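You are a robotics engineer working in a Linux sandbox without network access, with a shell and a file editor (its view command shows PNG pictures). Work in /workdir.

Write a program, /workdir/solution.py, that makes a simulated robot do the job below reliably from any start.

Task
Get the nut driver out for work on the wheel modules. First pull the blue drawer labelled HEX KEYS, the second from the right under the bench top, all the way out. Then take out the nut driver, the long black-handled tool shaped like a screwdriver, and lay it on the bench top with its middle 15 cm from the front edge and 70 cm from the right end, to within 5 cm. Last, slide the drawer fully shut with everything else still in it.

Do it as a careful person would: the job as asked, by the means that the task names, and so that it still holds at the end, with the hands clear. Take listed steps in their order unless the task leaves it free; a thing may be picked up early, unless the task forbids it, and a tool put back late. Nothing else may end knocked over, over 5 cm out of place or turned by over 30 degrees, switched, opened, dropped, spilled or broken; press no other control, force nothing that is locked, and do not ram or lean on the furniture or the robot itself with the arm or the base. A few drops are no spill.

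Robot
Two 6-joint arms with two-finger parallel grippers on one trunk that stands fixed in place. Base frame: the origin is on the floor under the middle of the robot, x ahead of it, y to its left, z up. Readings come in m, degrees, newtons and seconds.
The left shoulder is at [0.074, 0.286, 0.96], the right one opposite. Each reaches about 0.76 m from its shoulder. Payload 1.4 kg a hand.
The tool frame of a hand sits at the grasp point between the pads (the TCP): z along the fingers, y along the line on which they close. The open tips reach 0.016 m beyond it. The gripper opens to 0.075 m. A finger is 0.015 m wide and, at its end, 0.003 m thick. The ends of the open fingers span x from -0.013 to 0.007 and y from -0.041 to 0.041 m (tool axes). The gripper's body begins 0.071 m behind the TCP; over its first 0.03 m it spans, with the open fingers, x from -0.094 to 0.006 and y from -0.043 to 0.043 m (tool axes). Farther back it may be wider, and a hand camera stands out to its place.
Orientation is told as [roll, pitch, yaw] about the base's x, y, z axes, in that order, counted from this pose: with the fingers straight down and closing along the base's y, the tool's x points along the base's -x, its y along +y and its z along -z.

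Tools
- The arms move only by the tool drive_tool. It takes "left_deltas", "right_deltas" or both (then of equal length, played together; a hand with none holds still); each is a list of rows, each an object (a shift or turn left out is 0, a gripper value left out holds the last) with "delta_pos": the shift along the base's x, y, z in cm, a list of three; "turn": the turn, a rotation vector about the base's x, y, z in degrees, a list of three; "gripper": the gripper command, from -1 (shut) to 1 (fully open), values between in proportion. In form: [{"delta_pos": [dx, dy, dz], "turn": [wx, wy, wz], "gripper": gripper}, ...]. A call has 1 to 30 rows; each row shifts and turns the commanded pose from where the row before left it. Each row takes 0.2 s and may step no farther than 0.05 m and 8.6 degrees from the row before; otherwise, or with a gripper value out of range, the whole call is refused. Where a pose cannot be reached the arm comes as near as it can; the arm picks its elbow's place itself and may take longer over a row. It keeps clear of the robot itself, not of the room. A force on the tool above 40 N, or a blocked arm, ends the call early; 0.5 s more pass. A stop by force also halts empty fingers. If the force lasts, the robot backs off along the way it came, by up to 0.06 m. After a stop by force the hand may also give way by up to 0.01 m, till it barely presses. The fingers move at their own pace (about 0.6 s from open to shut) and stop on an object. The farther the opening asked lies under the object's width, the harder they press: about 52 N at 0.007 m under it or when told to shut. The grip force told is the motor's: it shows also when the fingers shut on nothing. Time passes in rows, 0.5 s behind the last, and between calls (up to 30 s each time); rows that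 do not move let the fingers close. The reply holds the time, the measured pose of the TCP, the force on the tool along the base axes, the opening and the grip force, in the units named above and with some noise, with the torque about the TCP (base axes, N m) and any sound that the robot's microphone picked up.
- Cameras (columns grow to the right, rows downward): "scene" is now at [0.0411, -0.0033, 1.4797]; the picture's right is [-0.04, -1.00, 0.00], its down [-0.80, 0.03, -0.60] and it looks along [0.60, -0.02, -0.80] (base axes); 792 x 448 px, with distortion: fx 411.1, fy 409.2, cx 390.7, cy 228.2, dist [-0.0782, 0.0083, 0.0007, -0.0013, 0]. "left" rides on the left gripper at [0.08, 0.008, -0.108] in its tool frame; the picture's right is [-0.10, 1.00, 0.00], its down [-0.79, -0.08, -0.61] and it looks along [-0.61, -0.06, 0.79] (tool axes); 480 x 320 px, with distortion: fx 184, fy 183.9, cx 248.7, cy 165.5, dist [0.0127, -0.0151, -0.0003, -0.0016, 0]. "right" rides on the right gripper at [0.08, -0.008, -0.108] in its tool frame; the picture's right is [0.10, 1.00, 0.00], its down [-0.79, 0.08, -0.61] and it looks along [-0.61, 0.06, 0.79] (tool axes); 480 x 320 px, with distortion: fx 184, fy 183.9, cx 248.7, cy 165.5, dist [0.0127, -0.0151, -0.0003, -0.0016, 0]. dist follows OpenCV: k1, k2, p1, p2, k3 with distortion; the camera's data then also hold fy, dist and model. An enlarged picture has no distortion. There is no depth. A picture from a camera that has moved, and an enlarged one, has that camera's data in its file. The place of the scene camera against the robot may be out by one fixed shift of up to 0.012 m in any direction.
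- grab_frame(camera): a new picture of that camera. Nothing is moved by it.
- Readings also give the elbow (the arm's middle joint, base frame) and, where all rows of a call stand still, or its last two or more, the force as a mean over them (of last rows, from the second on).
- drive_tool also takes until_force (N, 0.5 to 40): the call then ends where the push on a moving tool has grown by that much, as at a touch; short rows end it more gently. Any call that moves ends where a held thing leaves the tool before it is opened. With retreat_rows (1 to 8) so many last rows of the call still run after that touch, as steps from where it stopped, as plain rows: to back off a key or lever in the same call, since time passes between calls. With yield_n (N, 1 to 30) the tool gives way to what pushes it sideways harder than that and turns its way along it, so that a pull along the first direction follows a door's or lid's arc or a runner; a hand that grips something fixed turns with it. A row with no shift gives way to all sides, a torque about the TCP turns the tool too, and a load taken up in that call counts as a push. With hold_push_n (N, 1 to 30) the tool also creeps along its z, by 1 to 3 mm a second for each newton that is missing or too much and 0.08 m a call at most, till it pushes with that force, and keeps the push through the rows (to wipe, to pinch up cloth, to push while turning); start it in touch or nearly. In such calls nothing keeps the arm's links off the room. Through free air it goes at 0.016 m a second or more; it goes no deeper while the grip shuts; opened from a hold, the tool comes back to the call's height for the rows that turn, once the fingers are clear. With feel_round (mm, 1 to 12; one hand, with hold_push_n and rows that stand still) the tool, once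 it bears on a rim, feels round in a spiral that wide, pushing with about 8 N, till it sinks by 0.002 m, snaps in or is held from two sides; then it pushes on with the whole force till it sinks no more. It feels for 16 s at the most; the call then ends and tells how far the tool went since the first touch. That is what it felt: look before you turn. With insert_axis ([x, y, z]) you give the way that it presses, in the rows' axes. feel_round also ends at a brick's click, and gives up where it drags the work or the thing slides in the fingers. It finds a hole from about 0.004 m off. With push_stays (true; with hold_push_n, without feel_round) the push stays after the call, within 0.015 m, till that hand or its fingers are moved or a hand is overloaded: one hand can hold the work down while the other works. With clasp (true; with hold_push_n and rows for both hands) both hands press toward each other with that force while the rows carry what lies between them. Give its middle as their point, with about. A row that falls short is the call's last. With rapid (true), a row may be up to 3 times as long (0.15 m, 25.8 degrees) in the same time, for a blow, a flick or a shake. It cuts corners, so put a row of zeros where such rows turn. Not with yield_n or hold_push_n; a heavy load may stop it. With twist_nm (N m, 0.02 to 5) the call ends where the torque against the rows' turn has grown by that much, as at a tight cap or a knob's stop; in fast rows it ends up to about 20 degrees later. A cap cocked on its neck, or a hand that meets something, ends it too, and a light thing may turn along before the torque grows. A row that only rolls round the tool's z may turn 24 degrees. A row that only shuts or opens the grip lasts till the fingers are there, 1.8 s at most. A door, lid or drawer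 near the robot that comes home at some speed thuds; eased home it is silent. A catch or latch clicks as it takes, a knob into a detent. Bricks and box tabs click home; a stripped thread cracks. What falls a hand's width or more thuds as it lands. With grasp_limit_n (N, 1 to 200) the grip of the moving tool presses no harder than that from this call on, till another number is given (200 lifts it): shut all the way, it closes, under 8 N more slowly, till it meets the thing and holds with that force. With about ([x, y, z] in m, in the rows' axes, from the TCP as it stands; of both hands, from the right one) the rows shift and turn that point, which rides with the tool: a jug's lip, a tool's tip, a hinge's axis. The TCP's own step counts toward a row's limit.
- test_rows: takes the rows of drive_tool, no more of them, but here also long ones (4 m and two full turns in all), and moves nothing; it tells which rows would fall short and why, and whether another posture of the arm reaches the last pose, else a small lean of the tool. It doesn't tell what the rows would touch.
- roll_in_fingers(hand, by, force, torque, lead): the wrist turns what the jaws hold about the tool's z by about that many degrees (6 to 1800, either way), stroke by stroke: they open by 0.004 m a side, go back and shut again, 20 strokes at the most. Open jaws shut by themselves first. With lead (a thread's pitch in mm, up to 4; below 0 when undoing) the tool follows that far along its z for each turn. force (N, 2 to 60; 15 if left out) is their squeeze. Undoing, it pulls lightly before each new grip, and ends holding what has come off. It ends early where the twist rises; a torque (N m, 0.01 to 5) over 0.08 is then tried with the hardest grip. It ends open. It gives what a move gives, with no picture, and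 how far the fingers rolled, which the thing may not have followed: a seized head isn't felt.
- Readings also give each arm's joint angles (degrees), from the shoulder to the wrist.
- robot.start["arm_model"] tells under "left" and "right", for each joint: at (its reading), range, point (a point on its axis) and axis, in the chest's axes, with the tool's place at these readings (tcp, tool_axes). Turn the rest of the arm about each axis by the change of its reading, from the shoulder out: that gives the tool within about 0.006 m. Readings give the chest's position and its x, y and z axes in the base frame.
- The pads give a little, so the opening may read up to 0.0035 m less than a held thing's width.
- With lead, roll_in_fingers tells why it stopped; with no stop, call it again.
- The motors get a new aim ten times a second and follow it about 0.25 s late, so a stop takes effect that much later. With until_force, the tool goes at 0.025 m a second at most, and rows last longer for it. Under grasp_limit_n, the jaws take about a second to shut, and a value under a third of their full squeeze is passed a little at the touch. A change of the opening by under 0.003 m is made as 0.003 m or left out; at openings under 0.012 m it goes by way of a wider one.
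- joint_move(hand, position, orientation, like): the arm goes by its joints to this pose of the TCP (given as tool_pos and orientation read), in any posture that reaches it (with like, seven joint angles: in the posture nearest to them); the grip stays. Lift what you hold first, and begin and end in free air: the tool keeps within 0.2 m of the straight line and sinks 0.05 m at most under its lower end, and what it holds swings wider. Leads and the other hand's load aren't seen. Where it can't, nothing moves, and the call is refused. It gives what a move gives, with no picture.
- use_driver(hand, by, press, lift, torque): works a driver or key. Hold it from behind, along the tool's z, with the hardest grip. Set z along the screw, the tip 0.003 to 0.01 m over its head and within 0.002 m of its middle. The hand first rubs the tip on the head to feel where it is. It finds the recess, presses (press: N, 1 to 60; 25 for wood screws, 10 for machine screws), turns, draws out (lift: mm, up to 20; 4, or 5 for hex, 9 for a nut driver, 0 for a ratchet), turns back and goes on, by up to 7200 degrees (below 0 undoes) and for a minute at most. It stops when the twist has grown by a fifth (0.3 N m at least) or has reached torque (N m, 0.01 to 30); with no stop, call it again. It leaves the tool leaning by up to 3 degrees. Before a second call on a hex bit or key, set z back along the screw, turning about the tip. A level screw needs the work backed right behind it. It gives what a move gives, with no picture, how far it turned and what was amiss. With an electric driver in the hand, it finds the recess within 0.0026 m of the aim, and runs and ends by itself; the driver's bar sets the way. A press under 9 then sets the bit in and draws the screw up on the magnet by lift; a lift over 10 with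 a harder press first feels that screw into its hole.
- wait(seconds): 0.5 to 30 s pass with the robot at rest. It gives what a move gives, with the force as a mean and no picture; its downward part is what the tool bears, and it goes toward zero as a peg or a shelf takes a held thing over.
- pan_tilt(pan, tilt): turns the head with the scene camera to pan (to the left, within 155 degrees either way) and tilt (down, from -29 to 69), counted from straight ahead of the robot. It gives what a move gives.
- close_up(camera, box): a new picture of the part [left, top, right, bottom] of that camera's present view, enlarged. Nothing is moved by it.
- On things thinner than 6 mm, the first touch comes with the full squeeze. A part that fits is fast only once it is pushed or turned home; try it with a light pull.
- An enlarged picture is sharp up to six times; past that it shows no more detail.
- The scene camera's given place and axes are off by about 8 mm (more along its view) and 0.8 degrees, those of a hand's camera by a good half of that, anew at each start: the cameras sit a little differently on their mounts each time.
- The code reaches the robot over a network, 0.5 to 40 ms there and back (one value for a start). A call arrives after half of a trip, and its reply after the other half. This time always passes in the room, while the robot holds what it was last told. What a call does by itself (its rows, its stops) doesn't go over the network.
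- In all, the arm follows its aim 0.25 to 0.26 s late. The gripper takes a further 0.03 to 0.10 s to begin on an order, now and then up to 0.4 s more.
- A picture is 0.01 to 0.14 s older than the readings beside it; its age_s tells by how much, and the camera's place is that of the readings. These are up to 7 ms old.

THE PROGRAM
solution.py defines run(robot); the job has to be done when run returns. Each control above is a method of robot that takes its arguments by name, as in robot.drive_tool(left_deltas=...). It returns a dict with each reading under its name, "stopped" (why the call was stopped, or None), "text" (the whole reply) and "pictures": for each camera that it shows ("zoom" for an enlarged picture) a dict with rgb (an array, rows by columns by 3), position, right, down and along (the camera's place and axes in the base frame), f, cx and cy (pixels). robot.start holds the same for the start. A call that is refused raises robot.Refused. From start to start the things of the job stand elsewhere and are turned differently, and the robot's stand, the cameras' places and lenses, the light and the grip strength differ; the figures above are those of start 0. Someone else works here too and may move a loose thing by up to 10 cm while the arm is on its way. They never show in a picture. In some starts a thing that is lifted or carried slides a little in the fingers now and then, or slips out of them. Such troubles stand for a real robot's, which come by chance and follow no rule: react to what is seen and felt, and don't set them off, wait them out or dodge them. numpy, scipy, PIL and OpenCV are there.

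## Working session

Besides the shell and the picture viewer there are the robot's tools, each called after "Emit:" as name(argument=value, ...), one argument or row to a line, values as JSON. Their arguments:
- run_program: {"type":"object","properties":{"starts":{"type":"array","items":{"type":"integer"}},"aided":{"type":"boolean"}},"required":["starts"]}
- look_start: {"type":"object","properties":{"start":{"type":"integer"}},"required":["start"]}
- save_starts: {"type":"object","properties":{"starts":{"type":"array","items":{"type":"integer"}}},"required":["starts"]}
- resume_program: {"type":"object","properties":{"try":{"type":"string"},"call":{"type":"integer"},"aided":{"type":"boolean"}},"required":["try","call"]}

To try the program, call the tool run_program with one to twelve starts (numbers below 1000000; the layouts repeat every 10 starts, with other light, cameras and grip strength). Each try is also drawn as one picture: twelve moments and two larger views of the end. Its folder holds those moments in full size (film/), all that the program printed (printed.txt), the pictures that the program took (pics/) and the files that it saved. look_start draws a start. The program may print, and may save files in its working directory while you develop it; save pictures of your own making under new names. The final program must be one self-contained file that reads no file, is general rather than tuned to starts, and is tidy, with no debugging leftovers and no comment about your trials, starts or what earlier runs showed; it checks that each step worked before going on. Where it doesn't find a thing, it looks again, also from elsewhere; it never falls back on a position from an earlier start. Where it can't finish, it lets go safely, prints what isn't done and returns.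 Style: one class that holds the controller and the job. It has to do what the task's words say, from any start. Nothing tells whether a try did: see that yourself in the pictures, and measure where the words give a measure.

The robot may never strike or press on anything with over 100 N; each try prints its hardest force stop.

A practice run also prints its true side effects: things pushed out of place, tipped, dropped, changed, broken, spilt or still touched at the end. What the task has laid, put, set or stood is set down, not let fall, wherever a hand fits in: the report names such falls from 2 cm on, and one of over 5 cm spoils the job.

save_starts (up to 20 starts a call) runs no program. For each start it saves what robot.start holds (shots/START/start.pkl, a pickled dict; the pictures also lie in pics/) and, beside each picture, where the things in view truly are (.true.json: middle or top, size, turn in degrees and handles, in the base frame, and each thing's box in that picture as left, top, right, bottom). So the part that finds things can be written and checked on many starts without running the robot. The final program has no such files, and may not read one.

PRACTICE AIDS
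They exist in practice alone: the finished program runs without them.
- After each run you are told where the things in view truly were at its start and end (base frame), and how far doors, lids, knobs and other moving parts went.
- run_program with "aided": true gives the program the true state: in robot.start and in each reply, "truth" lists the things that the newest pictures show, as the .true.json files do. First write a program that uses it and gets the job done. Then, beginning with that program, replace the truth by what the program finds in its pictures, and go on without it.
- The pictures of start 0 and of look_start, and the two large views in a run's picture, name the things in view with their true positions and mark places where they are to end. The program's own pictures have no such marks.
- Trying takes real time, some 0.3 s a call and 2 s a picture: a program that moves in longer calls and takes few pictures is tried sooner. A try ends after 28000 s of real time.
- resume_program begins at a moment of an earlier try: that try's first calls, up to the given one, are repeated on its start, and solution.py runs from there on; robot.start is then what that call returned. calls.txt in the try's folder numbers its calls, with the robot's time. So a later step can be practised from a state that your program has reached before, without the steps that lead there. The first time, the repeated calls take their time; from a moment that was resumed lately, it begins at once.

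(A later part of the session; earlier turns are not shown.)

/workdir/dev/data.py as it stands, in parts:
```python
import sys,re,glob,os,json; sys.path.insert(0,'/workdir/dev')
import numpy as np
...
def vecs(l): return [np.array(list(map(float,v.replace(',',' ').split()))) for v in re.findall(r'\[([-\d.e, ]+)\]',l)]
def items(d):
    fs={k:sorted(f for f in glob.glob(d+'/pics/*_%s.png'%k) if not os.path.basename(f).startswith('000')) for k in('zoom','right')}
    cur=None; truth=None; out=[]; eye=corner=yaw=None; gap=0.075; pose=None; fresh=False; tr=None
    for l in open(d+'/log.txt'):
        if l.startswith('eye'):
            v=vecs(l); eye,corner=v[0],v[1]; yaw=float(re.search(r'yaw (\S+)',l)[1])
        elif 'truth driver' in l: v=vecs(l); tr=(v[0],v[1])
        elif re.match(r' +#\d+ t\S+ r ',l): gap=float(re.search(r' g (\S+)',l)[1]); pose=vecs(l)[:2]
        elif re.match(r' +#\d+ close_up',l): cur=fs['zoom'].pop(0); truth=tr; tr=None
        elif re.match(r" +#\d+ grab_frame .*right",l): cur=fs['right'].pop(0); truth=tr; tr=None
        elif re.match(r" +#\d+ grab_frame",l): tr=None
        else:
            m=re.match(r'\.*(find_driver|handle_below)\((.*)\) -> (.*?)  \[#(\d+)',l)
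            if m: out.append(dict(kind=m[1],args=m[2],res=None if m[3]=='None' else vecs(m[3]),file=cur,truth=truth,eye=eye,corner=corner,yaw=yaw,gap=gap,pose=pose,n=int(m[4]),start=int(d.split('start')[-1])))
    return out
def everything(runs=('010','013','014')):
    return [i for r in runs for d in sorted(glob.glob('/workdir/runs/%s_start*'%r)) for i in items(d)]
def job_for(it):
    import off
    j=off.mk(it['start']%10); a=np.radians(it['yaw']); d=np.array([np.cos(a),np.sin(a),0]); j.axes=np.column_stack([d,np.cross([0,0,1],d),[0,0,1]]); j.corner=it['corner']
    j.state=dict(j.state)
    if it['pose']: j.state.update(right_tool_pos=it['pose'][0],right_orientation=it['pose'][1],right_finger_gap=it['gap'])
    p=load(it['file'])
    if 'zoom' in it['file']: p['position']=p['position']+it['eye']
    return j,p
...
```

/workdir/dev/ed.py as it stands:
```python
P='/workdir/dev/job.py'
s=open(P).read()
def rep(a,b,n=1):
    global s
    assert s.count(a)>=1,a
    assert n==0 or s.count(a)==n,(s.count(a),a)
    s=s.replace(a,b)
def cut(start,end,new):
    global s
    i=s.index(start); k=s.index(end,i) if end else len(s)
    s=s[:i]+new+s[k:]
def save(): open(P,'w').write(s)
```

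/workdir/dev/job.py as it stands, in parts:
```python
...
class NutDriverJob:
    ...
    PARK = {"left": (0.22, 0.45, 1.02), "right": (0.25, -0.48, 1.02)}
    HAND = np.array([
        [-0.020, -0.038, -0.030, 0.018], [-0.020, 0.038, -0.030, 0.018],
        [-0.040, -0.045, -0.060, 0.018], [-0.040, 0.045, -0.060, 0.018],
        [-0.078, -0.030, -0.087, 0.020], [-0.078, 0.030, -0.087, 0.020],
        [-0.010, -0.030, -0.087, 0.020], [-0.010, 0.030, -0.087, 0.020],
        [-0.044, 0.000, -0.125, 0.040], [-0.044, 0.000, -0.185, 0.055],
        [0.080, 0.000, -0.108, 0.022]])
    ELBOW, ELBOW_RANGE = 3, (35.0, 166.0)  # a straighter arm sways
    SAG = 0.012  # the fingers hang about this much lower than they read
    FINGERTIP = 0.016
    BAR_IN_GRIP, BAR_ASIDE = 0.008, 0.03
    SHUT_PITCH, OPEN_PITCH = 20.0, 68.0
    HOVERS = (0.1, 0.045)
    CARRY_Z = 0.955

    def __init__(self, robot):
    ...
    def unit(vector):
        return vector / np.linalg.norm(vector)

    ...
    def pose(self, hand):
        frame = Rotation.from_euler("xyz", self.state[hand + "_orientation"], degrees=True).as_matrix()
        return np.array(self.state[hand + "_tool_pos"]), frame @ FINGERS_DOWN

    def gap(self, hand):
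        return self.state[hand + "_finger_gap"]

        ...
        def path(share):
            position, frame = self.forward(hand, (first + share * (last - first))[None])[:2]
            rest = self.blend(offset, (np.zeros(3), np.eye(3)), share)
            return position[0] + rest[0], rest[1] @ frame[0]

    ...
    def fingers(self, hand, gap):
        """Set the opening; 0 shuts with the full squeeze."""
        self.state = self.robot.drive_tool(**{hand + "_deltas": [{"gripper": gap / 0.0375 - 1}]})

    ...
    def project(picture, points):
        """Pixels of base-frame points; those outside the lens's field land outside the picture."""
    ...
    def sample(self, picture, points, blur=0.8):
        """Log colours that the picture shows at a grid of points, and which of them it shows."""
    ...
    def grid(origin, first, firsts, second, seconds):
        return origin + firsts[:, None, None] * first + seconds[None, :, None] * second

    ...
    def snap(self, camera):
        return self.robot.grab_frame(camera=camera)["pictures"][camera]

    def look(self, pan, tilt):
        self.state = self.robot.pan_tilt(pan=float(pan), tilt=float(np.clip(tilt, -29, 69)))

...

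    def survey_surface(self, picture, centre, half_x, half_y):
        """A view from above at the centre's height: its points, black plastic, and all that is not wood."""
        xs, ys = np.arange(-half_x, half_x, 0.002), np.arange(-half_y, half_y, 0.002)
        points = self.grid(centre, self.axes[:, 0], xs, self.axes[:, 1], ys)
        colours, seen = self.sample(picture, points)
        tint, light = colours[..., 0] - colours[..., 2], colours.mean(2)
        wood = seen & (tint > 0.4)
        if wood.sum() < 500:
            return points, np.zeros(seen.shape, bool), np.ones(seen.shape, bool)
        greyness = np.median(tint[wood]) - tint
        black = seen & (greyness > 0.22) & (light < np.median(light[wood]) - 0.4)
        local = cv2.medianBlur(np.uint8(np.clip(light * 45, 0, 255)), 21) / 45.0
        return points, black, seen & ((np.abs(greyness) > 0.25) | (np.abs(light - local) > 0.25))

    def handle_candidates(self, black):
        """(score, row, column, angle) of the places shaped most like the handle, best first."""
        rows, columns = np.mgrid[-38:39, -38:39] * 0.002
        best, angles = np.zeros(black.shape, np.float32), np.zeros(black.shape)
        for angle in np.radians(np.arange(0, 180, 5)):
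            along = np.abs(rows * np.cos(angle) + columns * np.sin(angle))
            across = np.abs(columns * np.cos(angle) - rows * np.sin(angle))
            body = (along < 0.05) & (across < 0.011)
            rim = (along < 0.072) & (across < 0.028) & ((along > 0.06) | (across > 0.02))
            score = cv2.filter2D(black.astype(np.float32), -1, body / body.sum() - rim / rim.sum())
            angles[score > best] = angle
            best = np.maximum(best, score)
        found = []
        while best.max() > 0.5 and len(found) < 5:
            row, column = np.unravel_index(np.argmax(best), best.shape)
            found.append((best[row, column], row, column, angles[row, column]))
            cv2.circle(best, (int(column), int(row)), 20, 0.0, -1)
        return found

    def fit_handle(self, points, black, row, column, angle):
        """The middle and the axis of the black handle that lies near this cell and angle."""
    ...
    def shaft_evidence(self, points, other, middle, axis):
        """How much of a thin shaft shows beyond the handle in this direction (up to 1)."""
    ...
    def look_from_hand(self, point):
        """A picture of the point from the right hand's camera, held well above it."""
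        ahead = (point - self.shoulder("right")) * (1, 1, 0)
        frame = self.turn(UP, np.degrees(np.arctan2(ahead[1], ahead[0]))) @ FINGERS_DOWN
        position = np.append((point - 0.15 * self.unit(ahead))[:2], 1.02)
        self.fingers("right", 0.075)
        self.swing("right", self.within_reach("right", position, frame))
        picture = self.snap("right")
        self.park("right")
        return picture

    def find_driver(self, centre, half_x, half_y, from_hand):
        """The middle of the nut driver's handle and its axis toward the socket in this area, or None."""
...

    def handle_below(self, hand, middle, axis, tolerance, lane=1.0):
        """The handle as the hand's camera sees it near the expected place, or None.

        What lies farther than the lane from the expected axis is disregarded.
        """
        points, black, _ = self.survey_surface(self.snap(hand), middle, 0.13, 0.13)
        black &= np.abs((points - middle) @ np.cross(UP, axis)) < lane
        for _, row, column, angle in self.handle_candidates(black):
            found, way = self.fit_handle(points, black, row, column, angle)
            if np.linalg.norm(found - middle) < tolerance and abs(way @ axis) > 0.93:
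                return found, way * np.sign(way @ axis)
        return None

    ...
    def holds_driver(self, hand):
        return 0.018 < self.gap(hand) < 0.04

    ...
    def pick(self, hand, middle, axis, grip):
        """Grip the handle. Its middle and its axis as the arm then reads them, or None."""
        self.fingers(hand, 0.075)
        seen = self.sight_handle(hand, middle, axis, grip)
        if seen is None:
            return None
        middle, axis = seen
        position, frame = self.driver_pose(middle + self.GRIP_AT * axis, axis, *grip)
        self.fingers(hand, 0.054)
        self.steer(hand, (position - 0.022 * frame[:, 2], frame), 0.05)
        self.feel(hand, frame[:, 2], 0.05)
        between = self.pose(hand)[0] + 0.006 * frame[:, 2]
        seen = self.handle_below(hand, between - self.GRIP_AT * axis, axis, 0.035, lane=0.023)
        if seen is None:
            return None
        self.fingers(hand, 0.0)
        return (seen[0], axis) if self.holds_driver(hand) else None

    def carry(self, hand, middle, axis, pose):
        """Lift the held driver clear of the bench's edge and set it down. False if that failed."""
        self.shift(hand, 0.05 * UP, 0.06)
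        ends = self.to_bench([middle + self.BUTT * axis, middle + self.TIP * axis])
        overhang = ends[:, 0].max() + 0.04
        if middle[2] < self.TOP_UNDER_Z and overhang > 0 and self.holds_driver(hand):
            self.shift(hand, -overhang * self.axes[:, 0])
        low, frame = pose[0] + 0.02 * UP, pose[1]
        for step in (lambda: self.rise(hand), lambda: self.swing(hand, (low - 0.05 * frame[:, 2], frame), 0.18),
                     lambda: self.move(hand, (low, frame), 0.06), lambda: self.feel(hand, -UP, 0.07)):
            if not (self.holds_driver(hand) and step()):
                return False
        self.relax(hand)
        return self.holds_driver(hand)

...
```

View /workdir/m1.png

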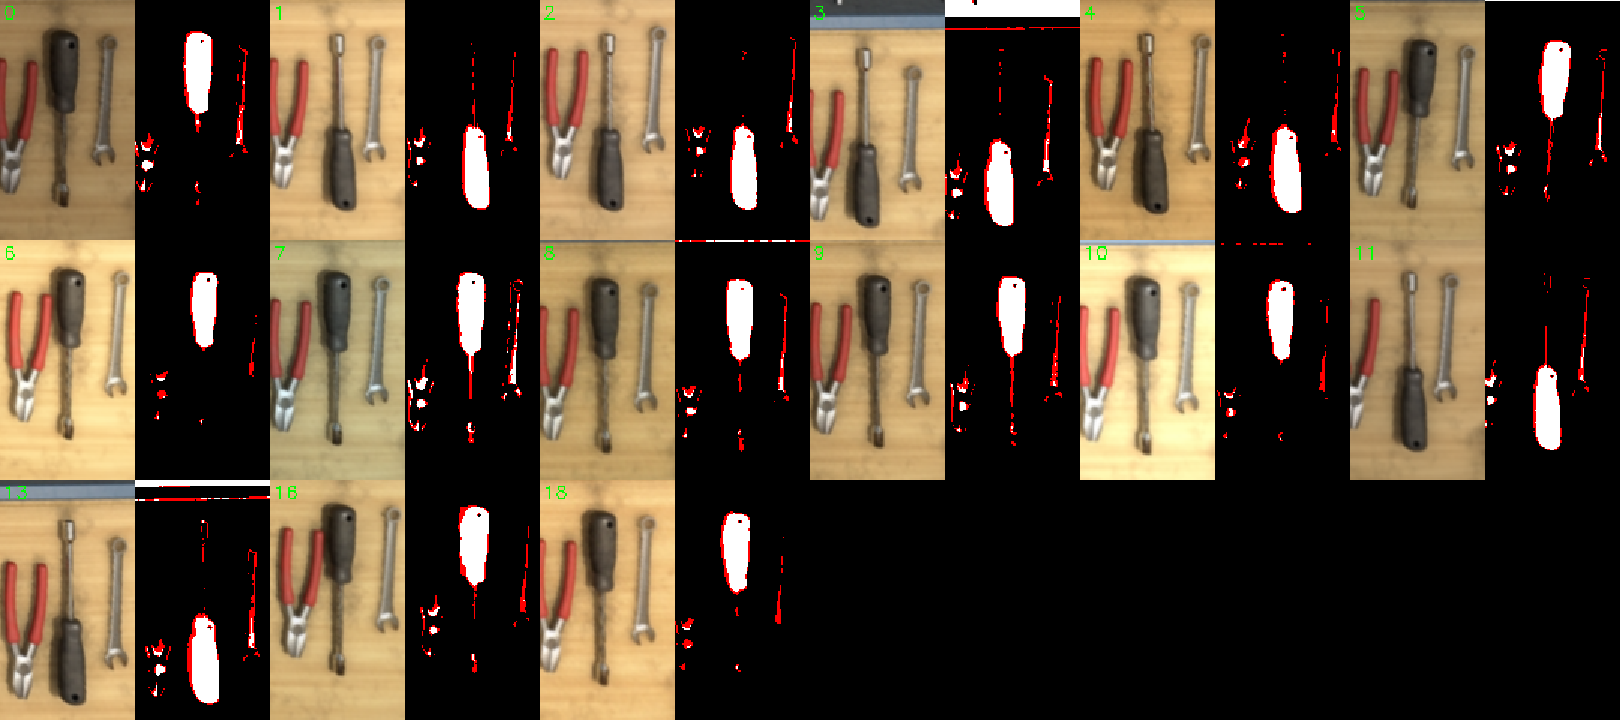

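View /workdir/m2.png

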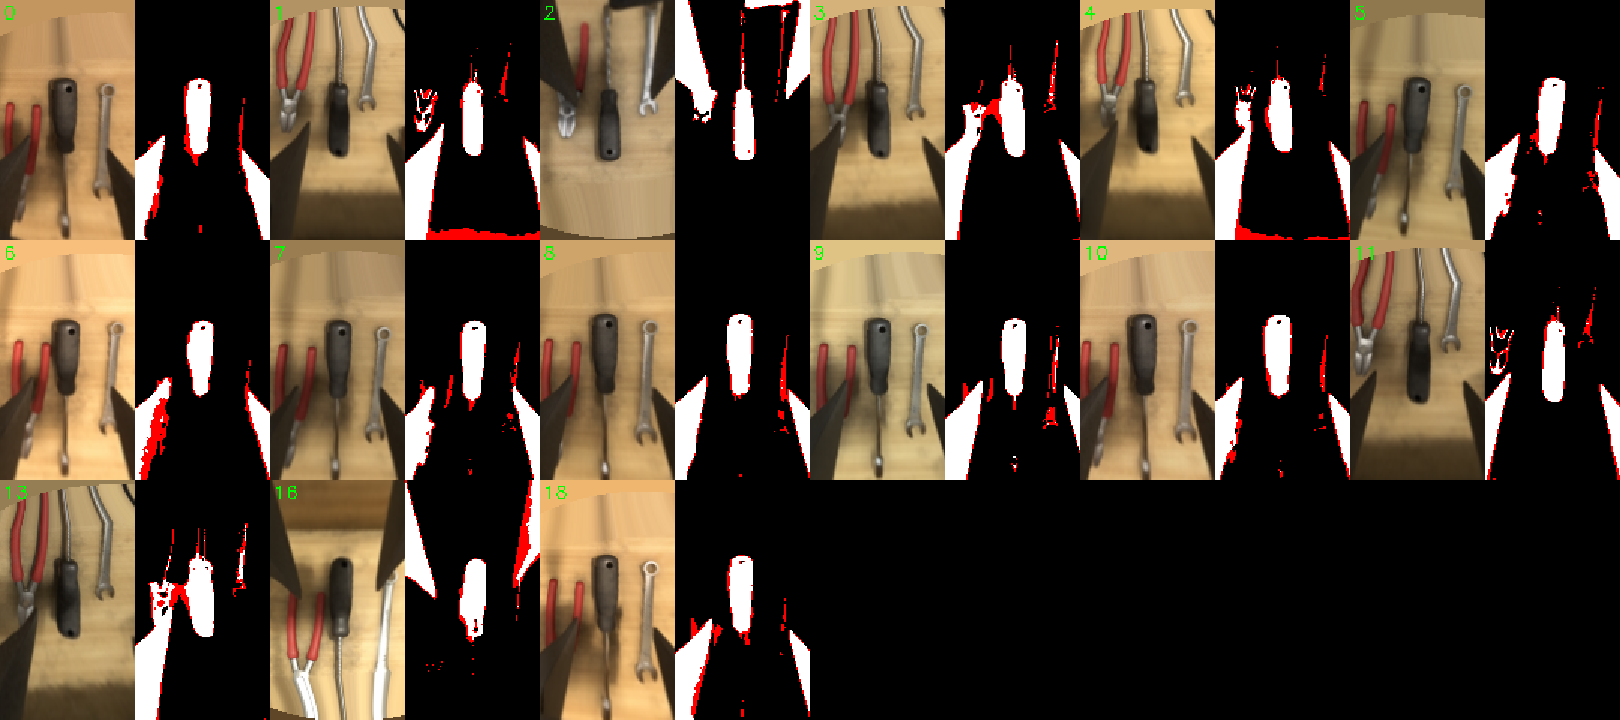

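```bash
cd /workdir; cat > /tmp/e.py <<'E'
import sys; sys.path.insert(0,'dev')
import ed
from ed import rep,cut,save
cut('    def survey_surface(','    def handle_candidates(','''    def survey_surface(self, picture, centre, half_x, half_y):
        """A view from above at the centre's height: its points, black plastic, and all that is not wood."""
        xs, ys = np.arange(-half_x, half_x, 0.002), np.arange(-half_y, half_y, 0.002)
        points = self.grid(centre, self.axes[:, 0], xs, self.axes[:, 1], ys)
        colours, seen = self.sample(picture, points)
        red, green, blue = np.moveaxis(colours, 2, 0)
        tint, light, warmth = red - blue, colours.mean(2), np.exp(red) - np.exp(blue)
        wood = seen & (tint > 0.3) & (red - green < 0.5)
        if wood.sum() < 500:
            return points, np.zeros(seen.shape, bool), np.ones(seen.shape, bool)
        lit = wood & (light >= np.median(light[wood]))
        black = seen & (warmth < 0.3 * np.median(warmth[lit])) & (light < np.median(light[lit]) - 0.4)
        local = cv2.medianBlur(np.uint8(np.clip(light * 45, 0, 255)), 21) / 45.0
        odd = (np.abs(tint - np.median(tint[wood])) > 0.25) | (np.abs(light - local) > 0.25)
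        return points, black, seen & odd

''')
rep('''    def look(self, pan, tilt):''','''    def snap_past_fingers(self, hand):
        """A picture from the hand's camera, with the dark gripper painted white."""
        picture = self.snap(hand)
        position, frame = self.pose(hand)
        rgb = picture["rgb"].copy()
        for side in (-1, 1):
            finger = (self.FINGER + (0.0, self.gap(hand) / 2, 0.0)) * (1, side, 1)
            outline = np.int32(self.project(picture, position + finger @ frame.T))
            cv2.fillConvexPoly(rgb, cv2.convexHull(outline), (255, 255, 255))
        rgb[int(self.project(picture, position + frame @ self.PALM)[1]):] = 255
        return {**picture, "rgb": rgb}

    def look(self, pan, tilt):''')
rep('''    ELBOW, ELBOW_RANGE''','''    FINGER = np.array([[0.011, -0.003, 0.02], [0.011, 0.008, 0.02], [-0.02, -0.003, 0.02],
                       [0.011, 0.04, -0.071], [-0.04, -0.003, -0.055]])
    PALM = np.array([-0.02, 0.0, -0.047])
    ELBOW, ELBOW_RANGE''')
rep('picture = self.snap("right")','picture = self.snap_past_fingers("right")')
cut('    def handle_below(','        for _, row, column, angle in self.handle_cand','''    def handle_below(self, hand, middle, axis, tolerance):
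        """The handle as the hand's camera sees it near the expected place, or None."""
        points, black, _ = self.survey_surface(self.snap_past_fingers(hand), middle, 0.13, 0.13)
''')
cut('        between = self.pose','    def carry(','''        self.fingers(hand, 0.0)
        return seen if self.holds_driver(hand) else None

''')
save()
E
python3 /tmp/e.py; cat > dev/t12.py <<'E'
import sys; sys.path.insert(0,'/workdir/dev')
from data import *; from job import *
np.set_printoptions(precision=3,suppress=True,linewidth=200)
A=everything(tuple(sys.argv[1].split(',')) if len(sys.argv)>1 else ('010','013','014')); ims=[]; done=set()
for it in A:
    j,p=job_for(it); j.snap=lambda c:p; v=vecs(it['args']); rest=re.sub(r'\[.*?\]','',it['args']).split(',')
    t=it['truth']
    if it['kind']=='find_driver':
        fh=rest[-1]=='True'
        j.close_look=lambda *a:p; j.look_from_hand=lambda *a:j.snap_past_fingers('right')
        r=j.find_driver(v[0],float(rest[1]),float(rest[2]),fh)
        should=t is not None and abs(t[1][2]-v[0][2])<0.03
        if (r is None)==should or (r is not None and np.linalg.norm(r[0]-t[1])>0.025): print('FD',it['start'],it['n'],fh,'truth',t and t[1],'old',it['res'] and it['res'][0],'new',r)
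    else:
        tol=float(rest[-1]); r=j.handle_below('right',v[0],v[1],tol)
        if (it['start'],tol>0.03) not in done and tol!=0.06:
            done.add((it['start'],tol>0.03)); ims.append(cv2.resize(j.snap_past_fingers('right')['rgb'],(240,160)))
        ax=j.unit(t[0]-t[1]); ang=lambda w:round(float(np.degrees(np.arctan2(np.cross(ax,w)[2],ax@w))),1)
        if r is None or tol!=0.035: print('HB',it['start'],it['n'],tol,None if r is None else (r[0]-t[1])[:2], r and ang(r[1]),'old',it['res'] and ((it['res'][0]-t[1])[:2],ang(it['res'][1])))
while len(ims)%6: ims.append(ims[0]*0)
Image.fromarray(np.vstack([np.hstack(ims[i:i+6]) for i in range(0,len(ims),6)])).save('m1.png')
E
python3 dev/t12.py | sed 's/array//g'
```

```text
HB 0 57 0.06 [-0.     0.004] -0.6 old (([0.006, 0.003]), -2.0)
HB 0 59 0.025 [-0.002  0.002] -0.6 old (([-0.002,  0.007]), -0.9)
HB 1 55 0.06 [-0.018  0.007] 0.1 old (([-0.017,  0.009]), -0.8)
HB 1 57 0.025 [-0.018  0.009] 1.2 old (([-0.013,  0.008]), -3.0)
HB 1 87 0.06 [-0.009 -0.01 ] -4.0 old (([-0.008, -0.01 ]), -4.2)
HB 1 89 0.025 [-0.006 -0.013] -4.3 old (([-0.011, -0.009]), -7.3)
HB 2 61 0.06 [0.002 0.001] 3.5 old (([0.   , 0.004]), 2.3)
HB 2 63 0.025 [0.005 0.001] 0.9 old (([0.002, 0.005]), 1.3)
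HB 3 51 0.06 [-0.02   0.001] 3.8 old (([-0.018,  0.003]), 1.4)
HB 3 53 0.025 [-0.02   0.004] 5.1 old (([-0.015,  0.003]), -2.6)
FD 3 96 False truth [ 0.627 -0.439  0.875] old [ 0.627 -0.465  0.875] new (([ 0.625, -0.464,  0.875]), ([0.036, 0.999, 0.   ]))
FD 3 121 False truth [ 0.627 -0.439  0.875] old [ 0.627 -0.466  0.875] new (([ 0.625, -0.464,  0.875]), ([0.044, 0.999, 0.   ]))
HB 4 70 0.06 [-0.007  0.005] 2.4 old (([-0.002,  0.005]), -1.4)
HB 4 72 0.025 [-0.01   0.007] 2.6 old (([-0.004,  0.007]), 7.1)
HB 5 57 0.06 [0.006 0.017] -4.6 old (([0.011, 0.015]), -3.4)
HB 5 59 0.025 [0.004 0.016] -3.0 old (([0.008, 0.013]), -3.0)
HB 6 60 0.06 [-0.001  0.002] -1.4 old (([0.005, 0.   ]), -1.1)
HB 6 62 0.025 [ 0.001 -0.   ] -1.1 old (([-0.001,  0.006]), -2.5)
FD 6 82 False truth [0.445 0.06  0.705] old None new (([ 0.704, -0.474,  0.875]), ([ 0.717, -0.697,  0.   ]))
HB 6 90 0.06 None None old (([-0.002,  0.01 ]), -1.6)
HB 6 92 0.025 [0.    0.001] -2.9 old (([-0.003,  0.009]), -5.3)
HB 7 58 0.06 [ 0.002 -0.011] -0.9 old (([ 0.004, -0.012]), -1.8)
HB 7 60 0.025 [ 0.004 -0.012] -2.1 old (([ 0.007, -0.014]), -1.1)
HB 8 50 0.06 [0.007 0.012] -1.6 old (([0.012, 0.01 ]), -2.2)
HB 8 52 0.025 [0.003 0.013] -0.7 old (([0.007, 0.011]), -1.5)
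HB 9 57 0.06 [-0.002 -0.004] -0.7 old (([ 0.002, -0.007]), 0.2)
HB 9 59 0.025 [-0.    -0.003] -1.4 old (([ 0.003, -0.006]), -1.2)
HB 9 92 0.06 [-0.001 -0.005] -1.0 old (([ 0.   , -0.006]), -0.1)
HB 9 94 0.025 [-0.    -0.005] -0.7 old (([ 0.003, -0.006]), -0.6)
HB 10 54 0.06 [-0.     0.006] -0.9 old (([0.008, 0.004]), -1.1)
HB 10 56 0.025 [-0.002  0.004] -0.2 old (([0.001, 0.004]), -0.1)
FD 10 80 False truth [0.468 0.065 0.704] old None new (([ 0.75 , -0.535,  0.875]), ([ 0.685, -0.728,  0.   ]))
FD 10 86 True truth [0.468 0.065 0.704] old [0.484 0.093 0.704] new (([0.483, 0.088, 0.704]), ([ 0.666, -0.746, -0.   ]))
HB 10 92 0.06 [-0.002  0.006] 2.4 old (([0.004, 0.003]), -0.0)
HB 10 94 0.025 [-0.001  0.001] 1.0 old (([-0.002,  0.004]), 5.0)
FD 10 121 True truth [0.452 0.073 0.704] old [0.463 0.105 0.704] new (([0.466, 0.095, 0.704]), ([ 0.818, -0.575,  0.   ]))
HB 10 127 0.06 [-0.002  0.007] 0.0 old (([0.004, 0.006]), 0.8)
HB 10 129 0.025 [-0.002  0.003] -0.9 old (([0.006, 0.002]), 0.4)
FD 10 156 True truth [0.44  0.06  0.704] old [0.456 0.085 0.704] new (([0.454, 0.081, 0.704]), ([ 0.809, -0.588, -0.   ]))
HB 10 162 0.06 [-0.002  0.009] 1.7 old (([0.005, 0.006]), 1.7)
HB 10 164 0.025 [-0.001  0.003] 1.6 old (([-0.005,  0.008]), 1.2)
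HB 10 204 0.06 [ 0.012 -0.005] -1.3 old (([ 0.014, -0.004]), -0.9)
HB 10 206 0.025 [ 0.012 -0.001] -1.5 old (([ 0.012, -0.002]), -2.1)
HB 11 60 0.06 [-0.022 -0.001] -1.7 old (([-0.02,  0.  ]), -1.6)
HB 11 62 0.025 [-0.018 -0.001] -1.3 old (([-0.014, -0.003]), -3.1)
HB 11 92 0.06 [-0.021 -0.001] -2.0 old (([-0.019, -0.001]), -1.8)
HB 11 94 0.025 [-0.019 -0.001] -1.6 old (([-0.016, -0.002]), -2.6)
HB 11 124 0.06 [-0.021 -0.001] -2.8 old (([-0.02 , -0.001]), -2.8)
HB 11 126 0.025 [-0.019 -0.001] -1.9 old (([-0.017, -0.002]), -3.1)
HB 11 155 0.06 [-0.02  -0.001] -2.0 old (([-0.019,  0.   ]), -1.4)
HB 11 157 0.025 [-0.018 -0.001] -1.3 old (([-0.016, -0.003]), -2.8)
HB 13 54 0.06 [-0.016  0.002] 5.4 old (([-0.011,  0.002]), 1.8)
HB 13 56 0.025 [-0.015  0.003] 6.2 old (([-0.008,  0.002]), 0.5)
HB 16 63 0.06 [-0.005 -0.   ] -4.5 old (([ 0.003, -0.01 ]), -0.3)
HB 16 65 0.025 [-0.001 -0.004] -4.1 old (([0.   , 0.002]), -6.2)
HB 16 90 0.06 [-0.001  0.003] -2.0 old (([0.004, 0.003]), -0.4)
HB 16 92 0.025 [-0.     0.002] -1.1 old (([0.004, 0.001]), -2.7)
HB 18 51 0.06 [0.011 0.012] -1.2 old (([0.017, 0.009]), -2.3)
HB 18 53 0.025 [0.01  0.012] -0.7 old (([0.015, 0.009]), -1.3)
HB 18 81 0.06 [0.012 0.012] -1.3 old (([0.018, 0.01 ]), -1.7)
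HB 18 83 0.025 [0.01  0.013] -0.3 old (([0.015, 0.01 ]), -0.8)
HB 18 110 0.06 [0.013 0.012] -0.9 old (([0.019, 0.009]), -3.2)
HB 18 112 0.025 [0.01  0.013] -0.7 old (([0.015, 0.01 ]), 1.1)
HB 18 140 0.06 [0.012 0.012] -1.3 old (([0.018, 0.01 ]), -1.6)
HB 18 142 0.025 [0.012 0.012] 0.3 old (([0.016, 0.011]), -4.8)
HB 18 170 0.06 [0.013 0.011] -1.0 old (([0.018, 0.009]), -1.9)
HB 18 172 0.025 [0.011 0.012] 0.9 old (([0.014, 0.01 ]), -0.2)
HB 18 200 0.06 [0.012 0.012] -0.5 old (([0.018, 0.01 ]), -1.5)
HB 18 202 0.025 [0.01  0.013] -0.2 old (([0.014, 0.01 ]), 1.5)
HB 18 230 0.06 [0.012 0.013] -1.3 old (([0.019, 0.01 ]), -2.6)
HB 18 232 0.025 [0.01  0.013] -0.6 old (([0.019, 0.006]), -3.6)
HB 18 261 0.06 [0.012 0.012] -2.0 old (([0.019, 0.01 ]), -2.6)
HB 18 263 0.025 [0.011 0.013] 0.2 old (([0.015, 0.01 ]), 1.9)
HB 4 81 0.06 [-0.006  0.005] 2.7 old (([-0.002,  0.004]), -0.5)
HB 4 83 0.025 [-0.007  0.007] 2.3 old (([-0.001,  0.008]), 8.3)
```

View /workdir/m1.png

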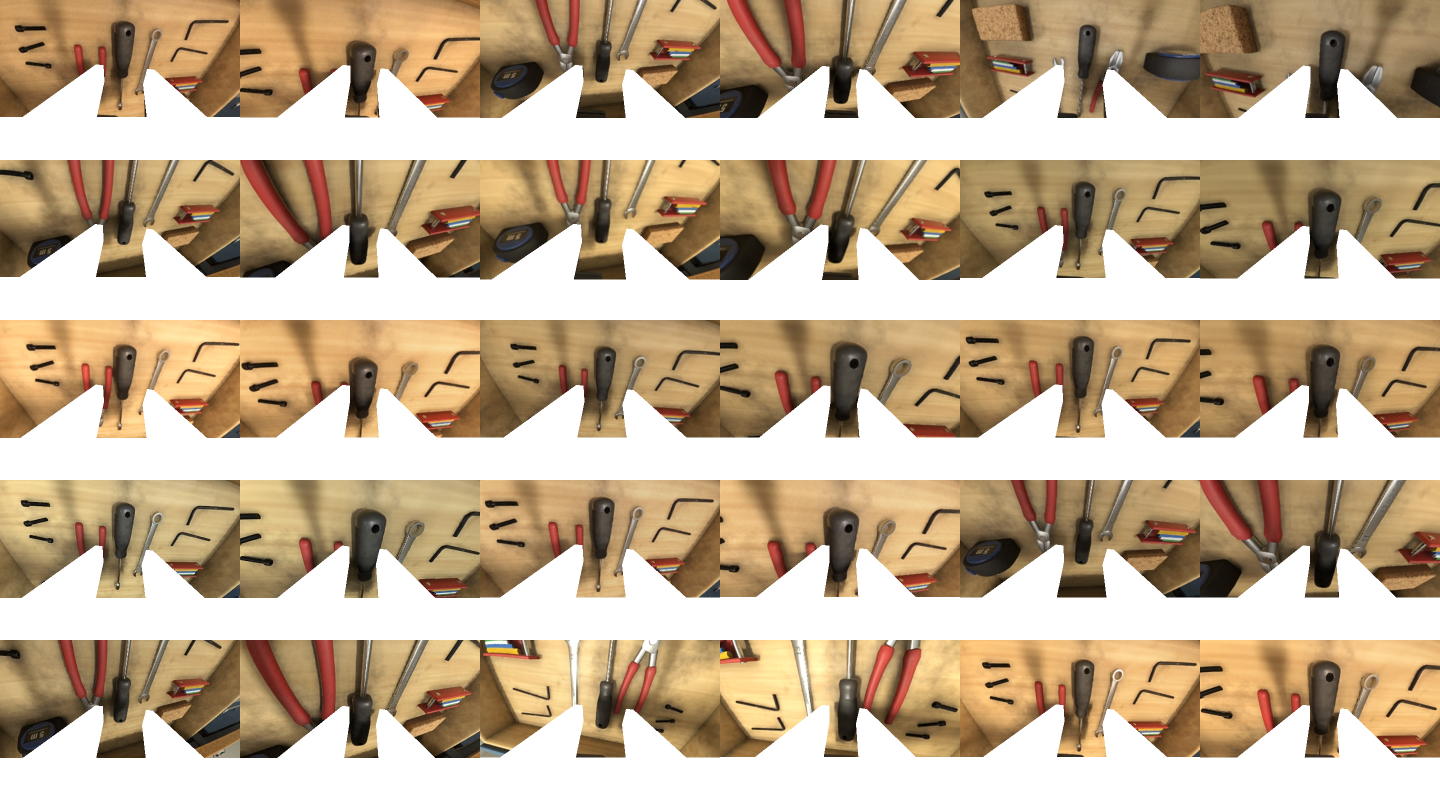

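```bash
cd /workdir; cat > dev/t13.py <<'E'
import sys; sys.path.insert(0,'/workdir/dev')
from data import *; from job import *
np.set_printoptions(precision=3,suppress=True,linewidth=200)
A=everything(); ims=[]; T=[];F=[]
for it in A:
    j,p=job_for(it); j.snap=lambda c:p; v=vecs(it['args']); rest=re.sub(r'\[.*?\]','',it['args']).split(','); t=it['truth']
    if it['kind']=='find_driver':
        if rest[-1]=='True': p=j.snap_past_fingers('right')
        hx,hy=float(rest[1]),float(rest[2])
        pts,b,o=j.survey_surface(p,v[0],hx+.15,hy+.15)
        for s,r,c,a in j.handle_candidates(b):
            m,ax=j.fit_handle(pts,b,r,c,a); sh=sorted([j.shaft_evidence(pts,o,m,w) for w in(ax,-ax)])
            inside=not (np.abs((m-v[0])@j.axes[:,:2])>(hx,hy)).any()
            if inside: (T if t is not None and np.linalg.norm(m-t[1])<0.04 else F).append((round(float(s),2),round(sh[1],2),round(sh[0],2),it['start'],it['n'],m[:2]))
    else:
        p=j.snap_past_fingers('right'); pts,b,o=j.survey_surface(p,v[0],.13,.13)
    if (it['start'],it['n']) in((6,82),(10,80),(6,90)):
        col,_=j.sample(p,pts); im=np.uint8(np.clip(np.exp(col)-4,0,255))
        x=np.vstack([im,np.uint8(np.dstack([b*255,b*255,(o|b)*255]))]); ims.append(cv2.resize(x,(x.shape[1]*700//x.shape[0],700)))
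print('true lowest',sorted(T,key=lambda x:x[0])[:8]); print('true shaft',sorted(T,key=lambda x:x[1])[:8]);print('true margin',sorted(T,key=lambda x:x[1]-x[2])[:8]); print('false',sorted(F,key=lambda x:-x[0])[:12])
Image.fromarray(np.hstack(ims)).save('m1.png')
E
python3 dev/t13.py | sed 's/array//g; s/np.float64//g'
```

```text
true lowest [(0.51, (1.0), (0.13), 10, 86, ([0.483, 0.088])), (0.81, (1.0), 0.0, 0, 93, ([ 0.618, -0.419])), (0.83, (1.0), 0.0, 13, 99, ([ 0.621, -0.459])), (0.84, (1.0), 0.0, 10, 117, ([0.462, 0.062])), (0.84, (1.0), 0.0, 13, 164, ([ 0.621, -0.459])), (0.85, (1.0), 0.0, 10, 152, ([0.451, 0.048])), (0.89, (1.0), 0.0, 10, 240, ([ 0.618, -0.432])), (0.89, (1.0), 0.0, 10, 310, ([ 0.618, -0.432]))]
true shaft [(0.98, (1.0), (0.04), 0, 51, ([0.491, 0.031])), (0.81, (1.0), 0.0, 0, 93, ([ 0.618, -0.419])), (0.99, (1.0), 0.0, 1, 49, ([ 0.529, -0.05 ])), (0.98, (1.0), 0.0, 1, 81, ([ 0.53 , -0.051])), (0.93, (1.0), 0.0, 1, 134, ([ 0.547, -0.427])), (0.99, (1.0), 0.0, 2, 55, ([ 0.526, -0.002])), (0.94, (1.0), (0.3), 2, 108, ([ 0.598, -0.35 ])), (0.99, (1.0), 0.0, 3, 45, ([ 0.573, -0.078]))]
true margin [(0.93, (1.0), (0.55), 11, 224, ([ 0.55 , -0.449])), (0.93, (1.0), (0.53), 11, 194, ([ 0.55 , -0.449])), (0.91, (1.0), (0.49), 3, 121, ([ 0.625, -0.464])), (0.97, (1.0), (0.49), 10, 156, ([0.454, 0.081])), (0.91, (1.0), (0.47), 3, 96, ([ 0.625, -0.464])), (0.97, (1.0), (0.4), 7, 52, ([0.419, 0.032])), (0.94, (1.0), (0.4), 4, 156, ([ 0.636, -0.385])), (0.94, (1.0), (0.36), 4, 110, ([ 0.637, -0.388]))]
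false [(0.74, (0.49), (0.04), 11, 194, ([ 0.367, -0.597])), (0.73, (0.47), (0.04), 11, 224, ([ 0.364, -0.596])), (0.73, (0.28), (0.15), 13, 164, ([ 0.759, -0.541])), (0.7, (0.28), (0.15), 0, 93, ([ 0.744, -0.529])), (0.69, (0.3), (0.21), 3, 121, ([ 0.738, -0.55 ])), (0.69, (0.45), (0.32), 7, 128, ([ 0.669, -0.524])), (0.69, (0.68), (0.3), 8, 110, ([ 0.711, -0.493])), (0.69, (0.28), (0.09), 9, 157, ([ 0.669, -0.518])), (0.69, (0.68), (0.32), 4, 156, ([ 0.713, -0.486])), (0.68, (0.6), (0.3), 4, 174, ([ 0.712, -0.485])), (0.68, (0.38), (0.04), 10, 150, ([ 0.75 , -0.535])), (0.68, (0.38), (0.19), 10, 198, ([ 0.75 , -0.535]))]
```

View /workdir/m1.png

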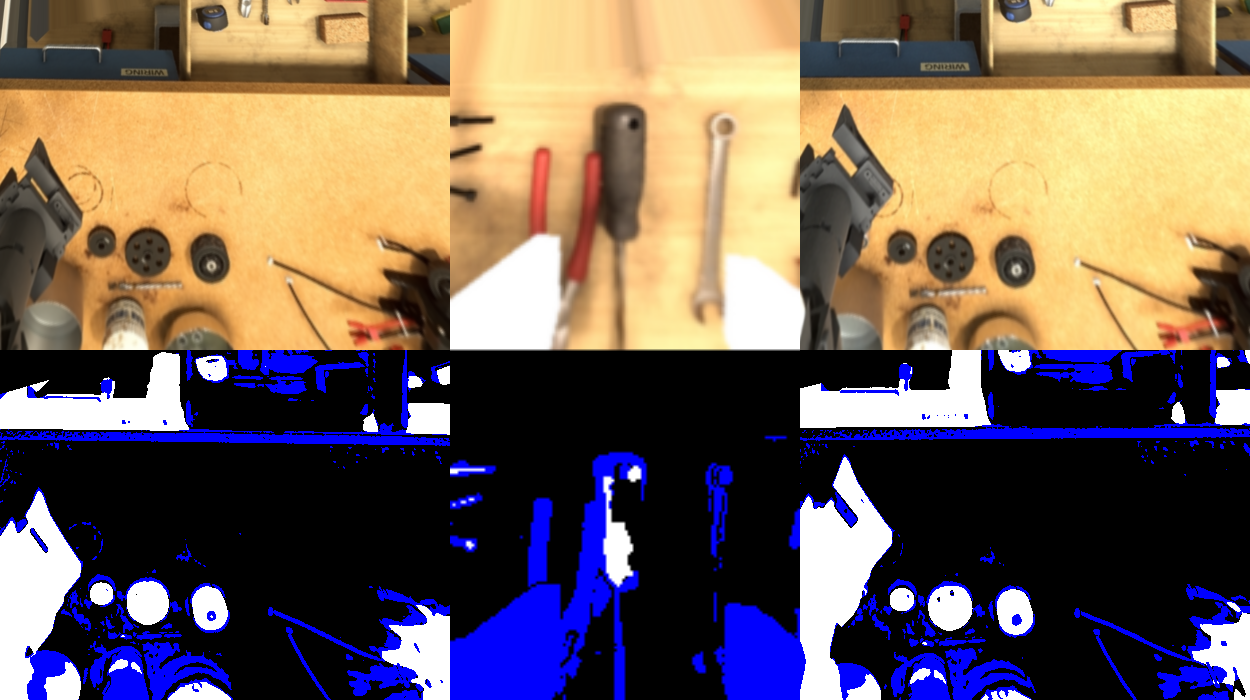

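```bash
cd /workdir; cat > dev/t14.py <<'E'
import sys; sys.path.insert(0,'/workdir/dev')
from data import *; from job import *
np.set_printoptions(precision=3,suppress=True,linewidth=200)
A=everything(); R={}
def masks(j,p,c):
    xs=np.arange(-.13,.13,.002); pts=j.grid(c,j.axes[:,0],xs,j.axes[:,1],xs); colours,seen=j.sample(p,pts)
    red, green, blue = np.moveaxis(colours, 2, 0)
    tint, light, warmth = red - blue, colours.mean(2), np.exp(red) - np.exp(blue)
    wood = seen & (tint > 0.3) & (red - green < 0.5); lit = wood & (light >= np.median(light[wood]))
    dark=seen&(light < np.median(light[lit]) - 0.4)
    a=warmth < 0.3 * np.median(warmth[lit])
    return pts,{'new':dark&a,'p90':dark&(warmth<0.3*np.percentile(warmth[wood],90)),'p95.28':dark&(warmth<0.28*np.percentile(warmth[wood],95)),'union':dark&(a|(tint<np.median(tint[wood])-0.22)),
      'p90union':dark&((warmth<0.27*np.percentile(warmth[wood],90))|(tint<np.median(tint[wood])-0.2))}
for it in A:
    t=it['truth']
    if t is None or it['args'].endswith('0.035') or (it['start']==18 and it['n']>90): continue
    j,p=job_for(it); j.snap=lambda c:p; v=vecs(it['args'])
    if abs(t[1][2]-v[0][2])>0.03: continue
    if 'right' in it['file']: p=j.snap_past_fingers('right')
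    c=np.append(t[1][:2],v[0][2]); pts,M=masks(j,p,c)
    for k,b in M.items():
        s=[s for s,r,cc,a in j.handle_candidates(b) if np.linalg.norm(pts[r,cc]-c)<0.04]
        R.setdefault(k,[]).append((round(float(max(s,default=0)),2),it['start'],it['n'],it['file'][-9:-4]))
for k,v in R.items(): print(k,np.mean([x[0] for x in v]).round(3),sorted(v)[:7])
E
python3 dev/t14.py
```

```text
new 0.949 [(0.0, 6, 90, 'right'), (0.81, 0, 93, '_zoom'), (0.83, 10, 117, '_zoom'), (0.83, 13, 99, '_zoom'), (0.84, 13, 164, '_zoom'), (0.85, 10, 152, '_zoom'), (0.89, 10, 240, '_zoom')]
p90 0.957 [(0.81, 0, 93, '_zoom'), (0.83, 13, 99, '_zoom'), (0.84, 13, 164, '_zoom'), (0.85, 6, 90, 'right'), (0.85, 10, 117, '_zoom'), (0.86, 10, 240, '_zoom'), (0.87, 10, 152, '_zoom')]
p95.28 0.957 [(0.73, 6, 90, 'right'), (0.83, 0, 93, '_zoom'), (0.84, 13, 99, '_zoom'), (0.85, 10, 117, '_zoom'), (0.85, 13, 164, '_zoom'), (0.86, 10, 152, '_zoom'), (0.87, 10, 240, '_zoom')]
union 0.946 [(0.63, 6, 90, 'right'), (0.81, 13, 99, '_zoom'), (0.81, 13, 164, '_zoom'), (0.82, 0, 93, '_zoom'), (0.83, 10, 117, '_zoom'), (0.85, 10, 152, '_zoom'), (0.86, 3, 121, '_zoom')]
p90union 0.945 [(0.81, 13, 99, '_zoom'), (0.82, 6, 90, 'right'), (0.82, 13, 164, '_zoom'), (0.83, 0, 93, '_zoom'), (0.83, 10, 117, '_zoom'), (0.85, 10, 152, '_zoom'), (0.86, 10, 240, '_zoom')]
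```

```bash
cd /workdir; python3 - <<'E'
s=open('dev/t14.py').read()
s=s.replace("""    c=np.append(t[1][:2],v[0][2]); pts,M=masks(j,p,c)
    for k,b in M.items():
        s=[s for s,r,cc,a in j.handle_candidates(b) if np.linalg.norm(pts[r,cc]-c)<0.04]
        R.setdefault(k,[]).append((round(float(max(s,default=0)),2),it['start'],it['n'],it['file'][-9:-4]))
for k,v in R.items(): print(k,np.mean([x[0] for x in v]).round(3),sorted(v)[:7])""","""    key=(it['start'],it['file'][-9:-4],round(v[0][2],1))
    if key in done: continue
    done.add(key)
    c=np.append(t[1][:2],v[0][2]); rgb=p['rgb']
    for name,g in G.items():
      pts,M=masks(j,{**p,'rgb':np.uint8(np.clip(rgb*np.array(g),0,255))},c)
      for k,b in M.items():
        if k in('new','p95.28'): continue
        s=[s for s,r,cc,a in j.handle_candidates(b) if np.linalg.norm(pts[r,cc]-c)<0.04]
        R.setdefault((name,k),[]).append((round(float(max(s,default=0)),2),it['start']))
for k,v in R.items(): print(k,np.mean([x[0] for x in v]).round(3),sorted(v)[:6])""").replace("R={}","R={}; done=set(); G={'dim':(.6,.6,.6),'bright':(1.2,1.2,1.2),'warm':(1.07,1,.93),'cool':(.9,1,1.1)}")
open('dev/t15.py','w').write(s)
E
python3 dev/t15.py 2>&1 | grep -v Warn
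```

```text
('dim', 'p90') 0.957 [(0.81, 0), (0.83, 13), (0.87, 10), (0.9, 3), (0.91, 7), (0.91, 16)]
('dim', 'union') 0.946 [(0.81, 13), (0.83, 0), (0.87, 3), (0.87, 7), (0.87, 16), (0.88, 4)]
('dim', 'p90union') 0.946 [(0.81, 13), (0.83, 0), (0.87, 10), (0.88, 3), (0.88, 16), (0.89, 4)]
('bright', 'p90') 0.94 [(0.63, 18), (0.69, 6), (0.82, 0), (0.84, 13), (0.85, 6), (0.85, 6)]
('bright', 'union') 0.879 [(0.0, 6), (0.0, 6), (0.0, 18), (0.82, 0), (0.82, 6), (0.82, 13)]
('bright', 'p90union') 0.914 [(0.0, 6), (0.63, 18), (0.81, 6), (0.82, 13), (0.83, 0), (0.87, 6)]
('warm', 'p90') 0.939 [(0.68, 18), (0.71, 6), (0.77, 6), (0.81, 0), (0.83, 13), (0.89, 6)]
('warm', 'union') 0.938 [(0.8, 10), (0.8, 13), (0.82, 0), (0.86, 6), (0.87, 3), (0.87, 7)]
('warm', 'p90union') 0.942 [(0.81, 13), (0.83, 0), (0.88, 3), (0.88, 6), (0.88, 10), (0.89, 4)]
('cool', 'p90') 0.937 [(0.72, 7), (0.74, 10), (0.81, 2), (0.82, 0), (0.82, 13), (0.86, 10)]
('cool', 'union') 0.931 [(0.68, 7), (0.71, 10), (0.8, 2), (0.81, 13), (0.83, 0), (0.87, 3)]
('cool', 'p90union') 0.933 [(0.72, 7), (0.73, 10), (0.8, 2), (0.81, 13), (0.84, 0), (0.88, 3)]
```

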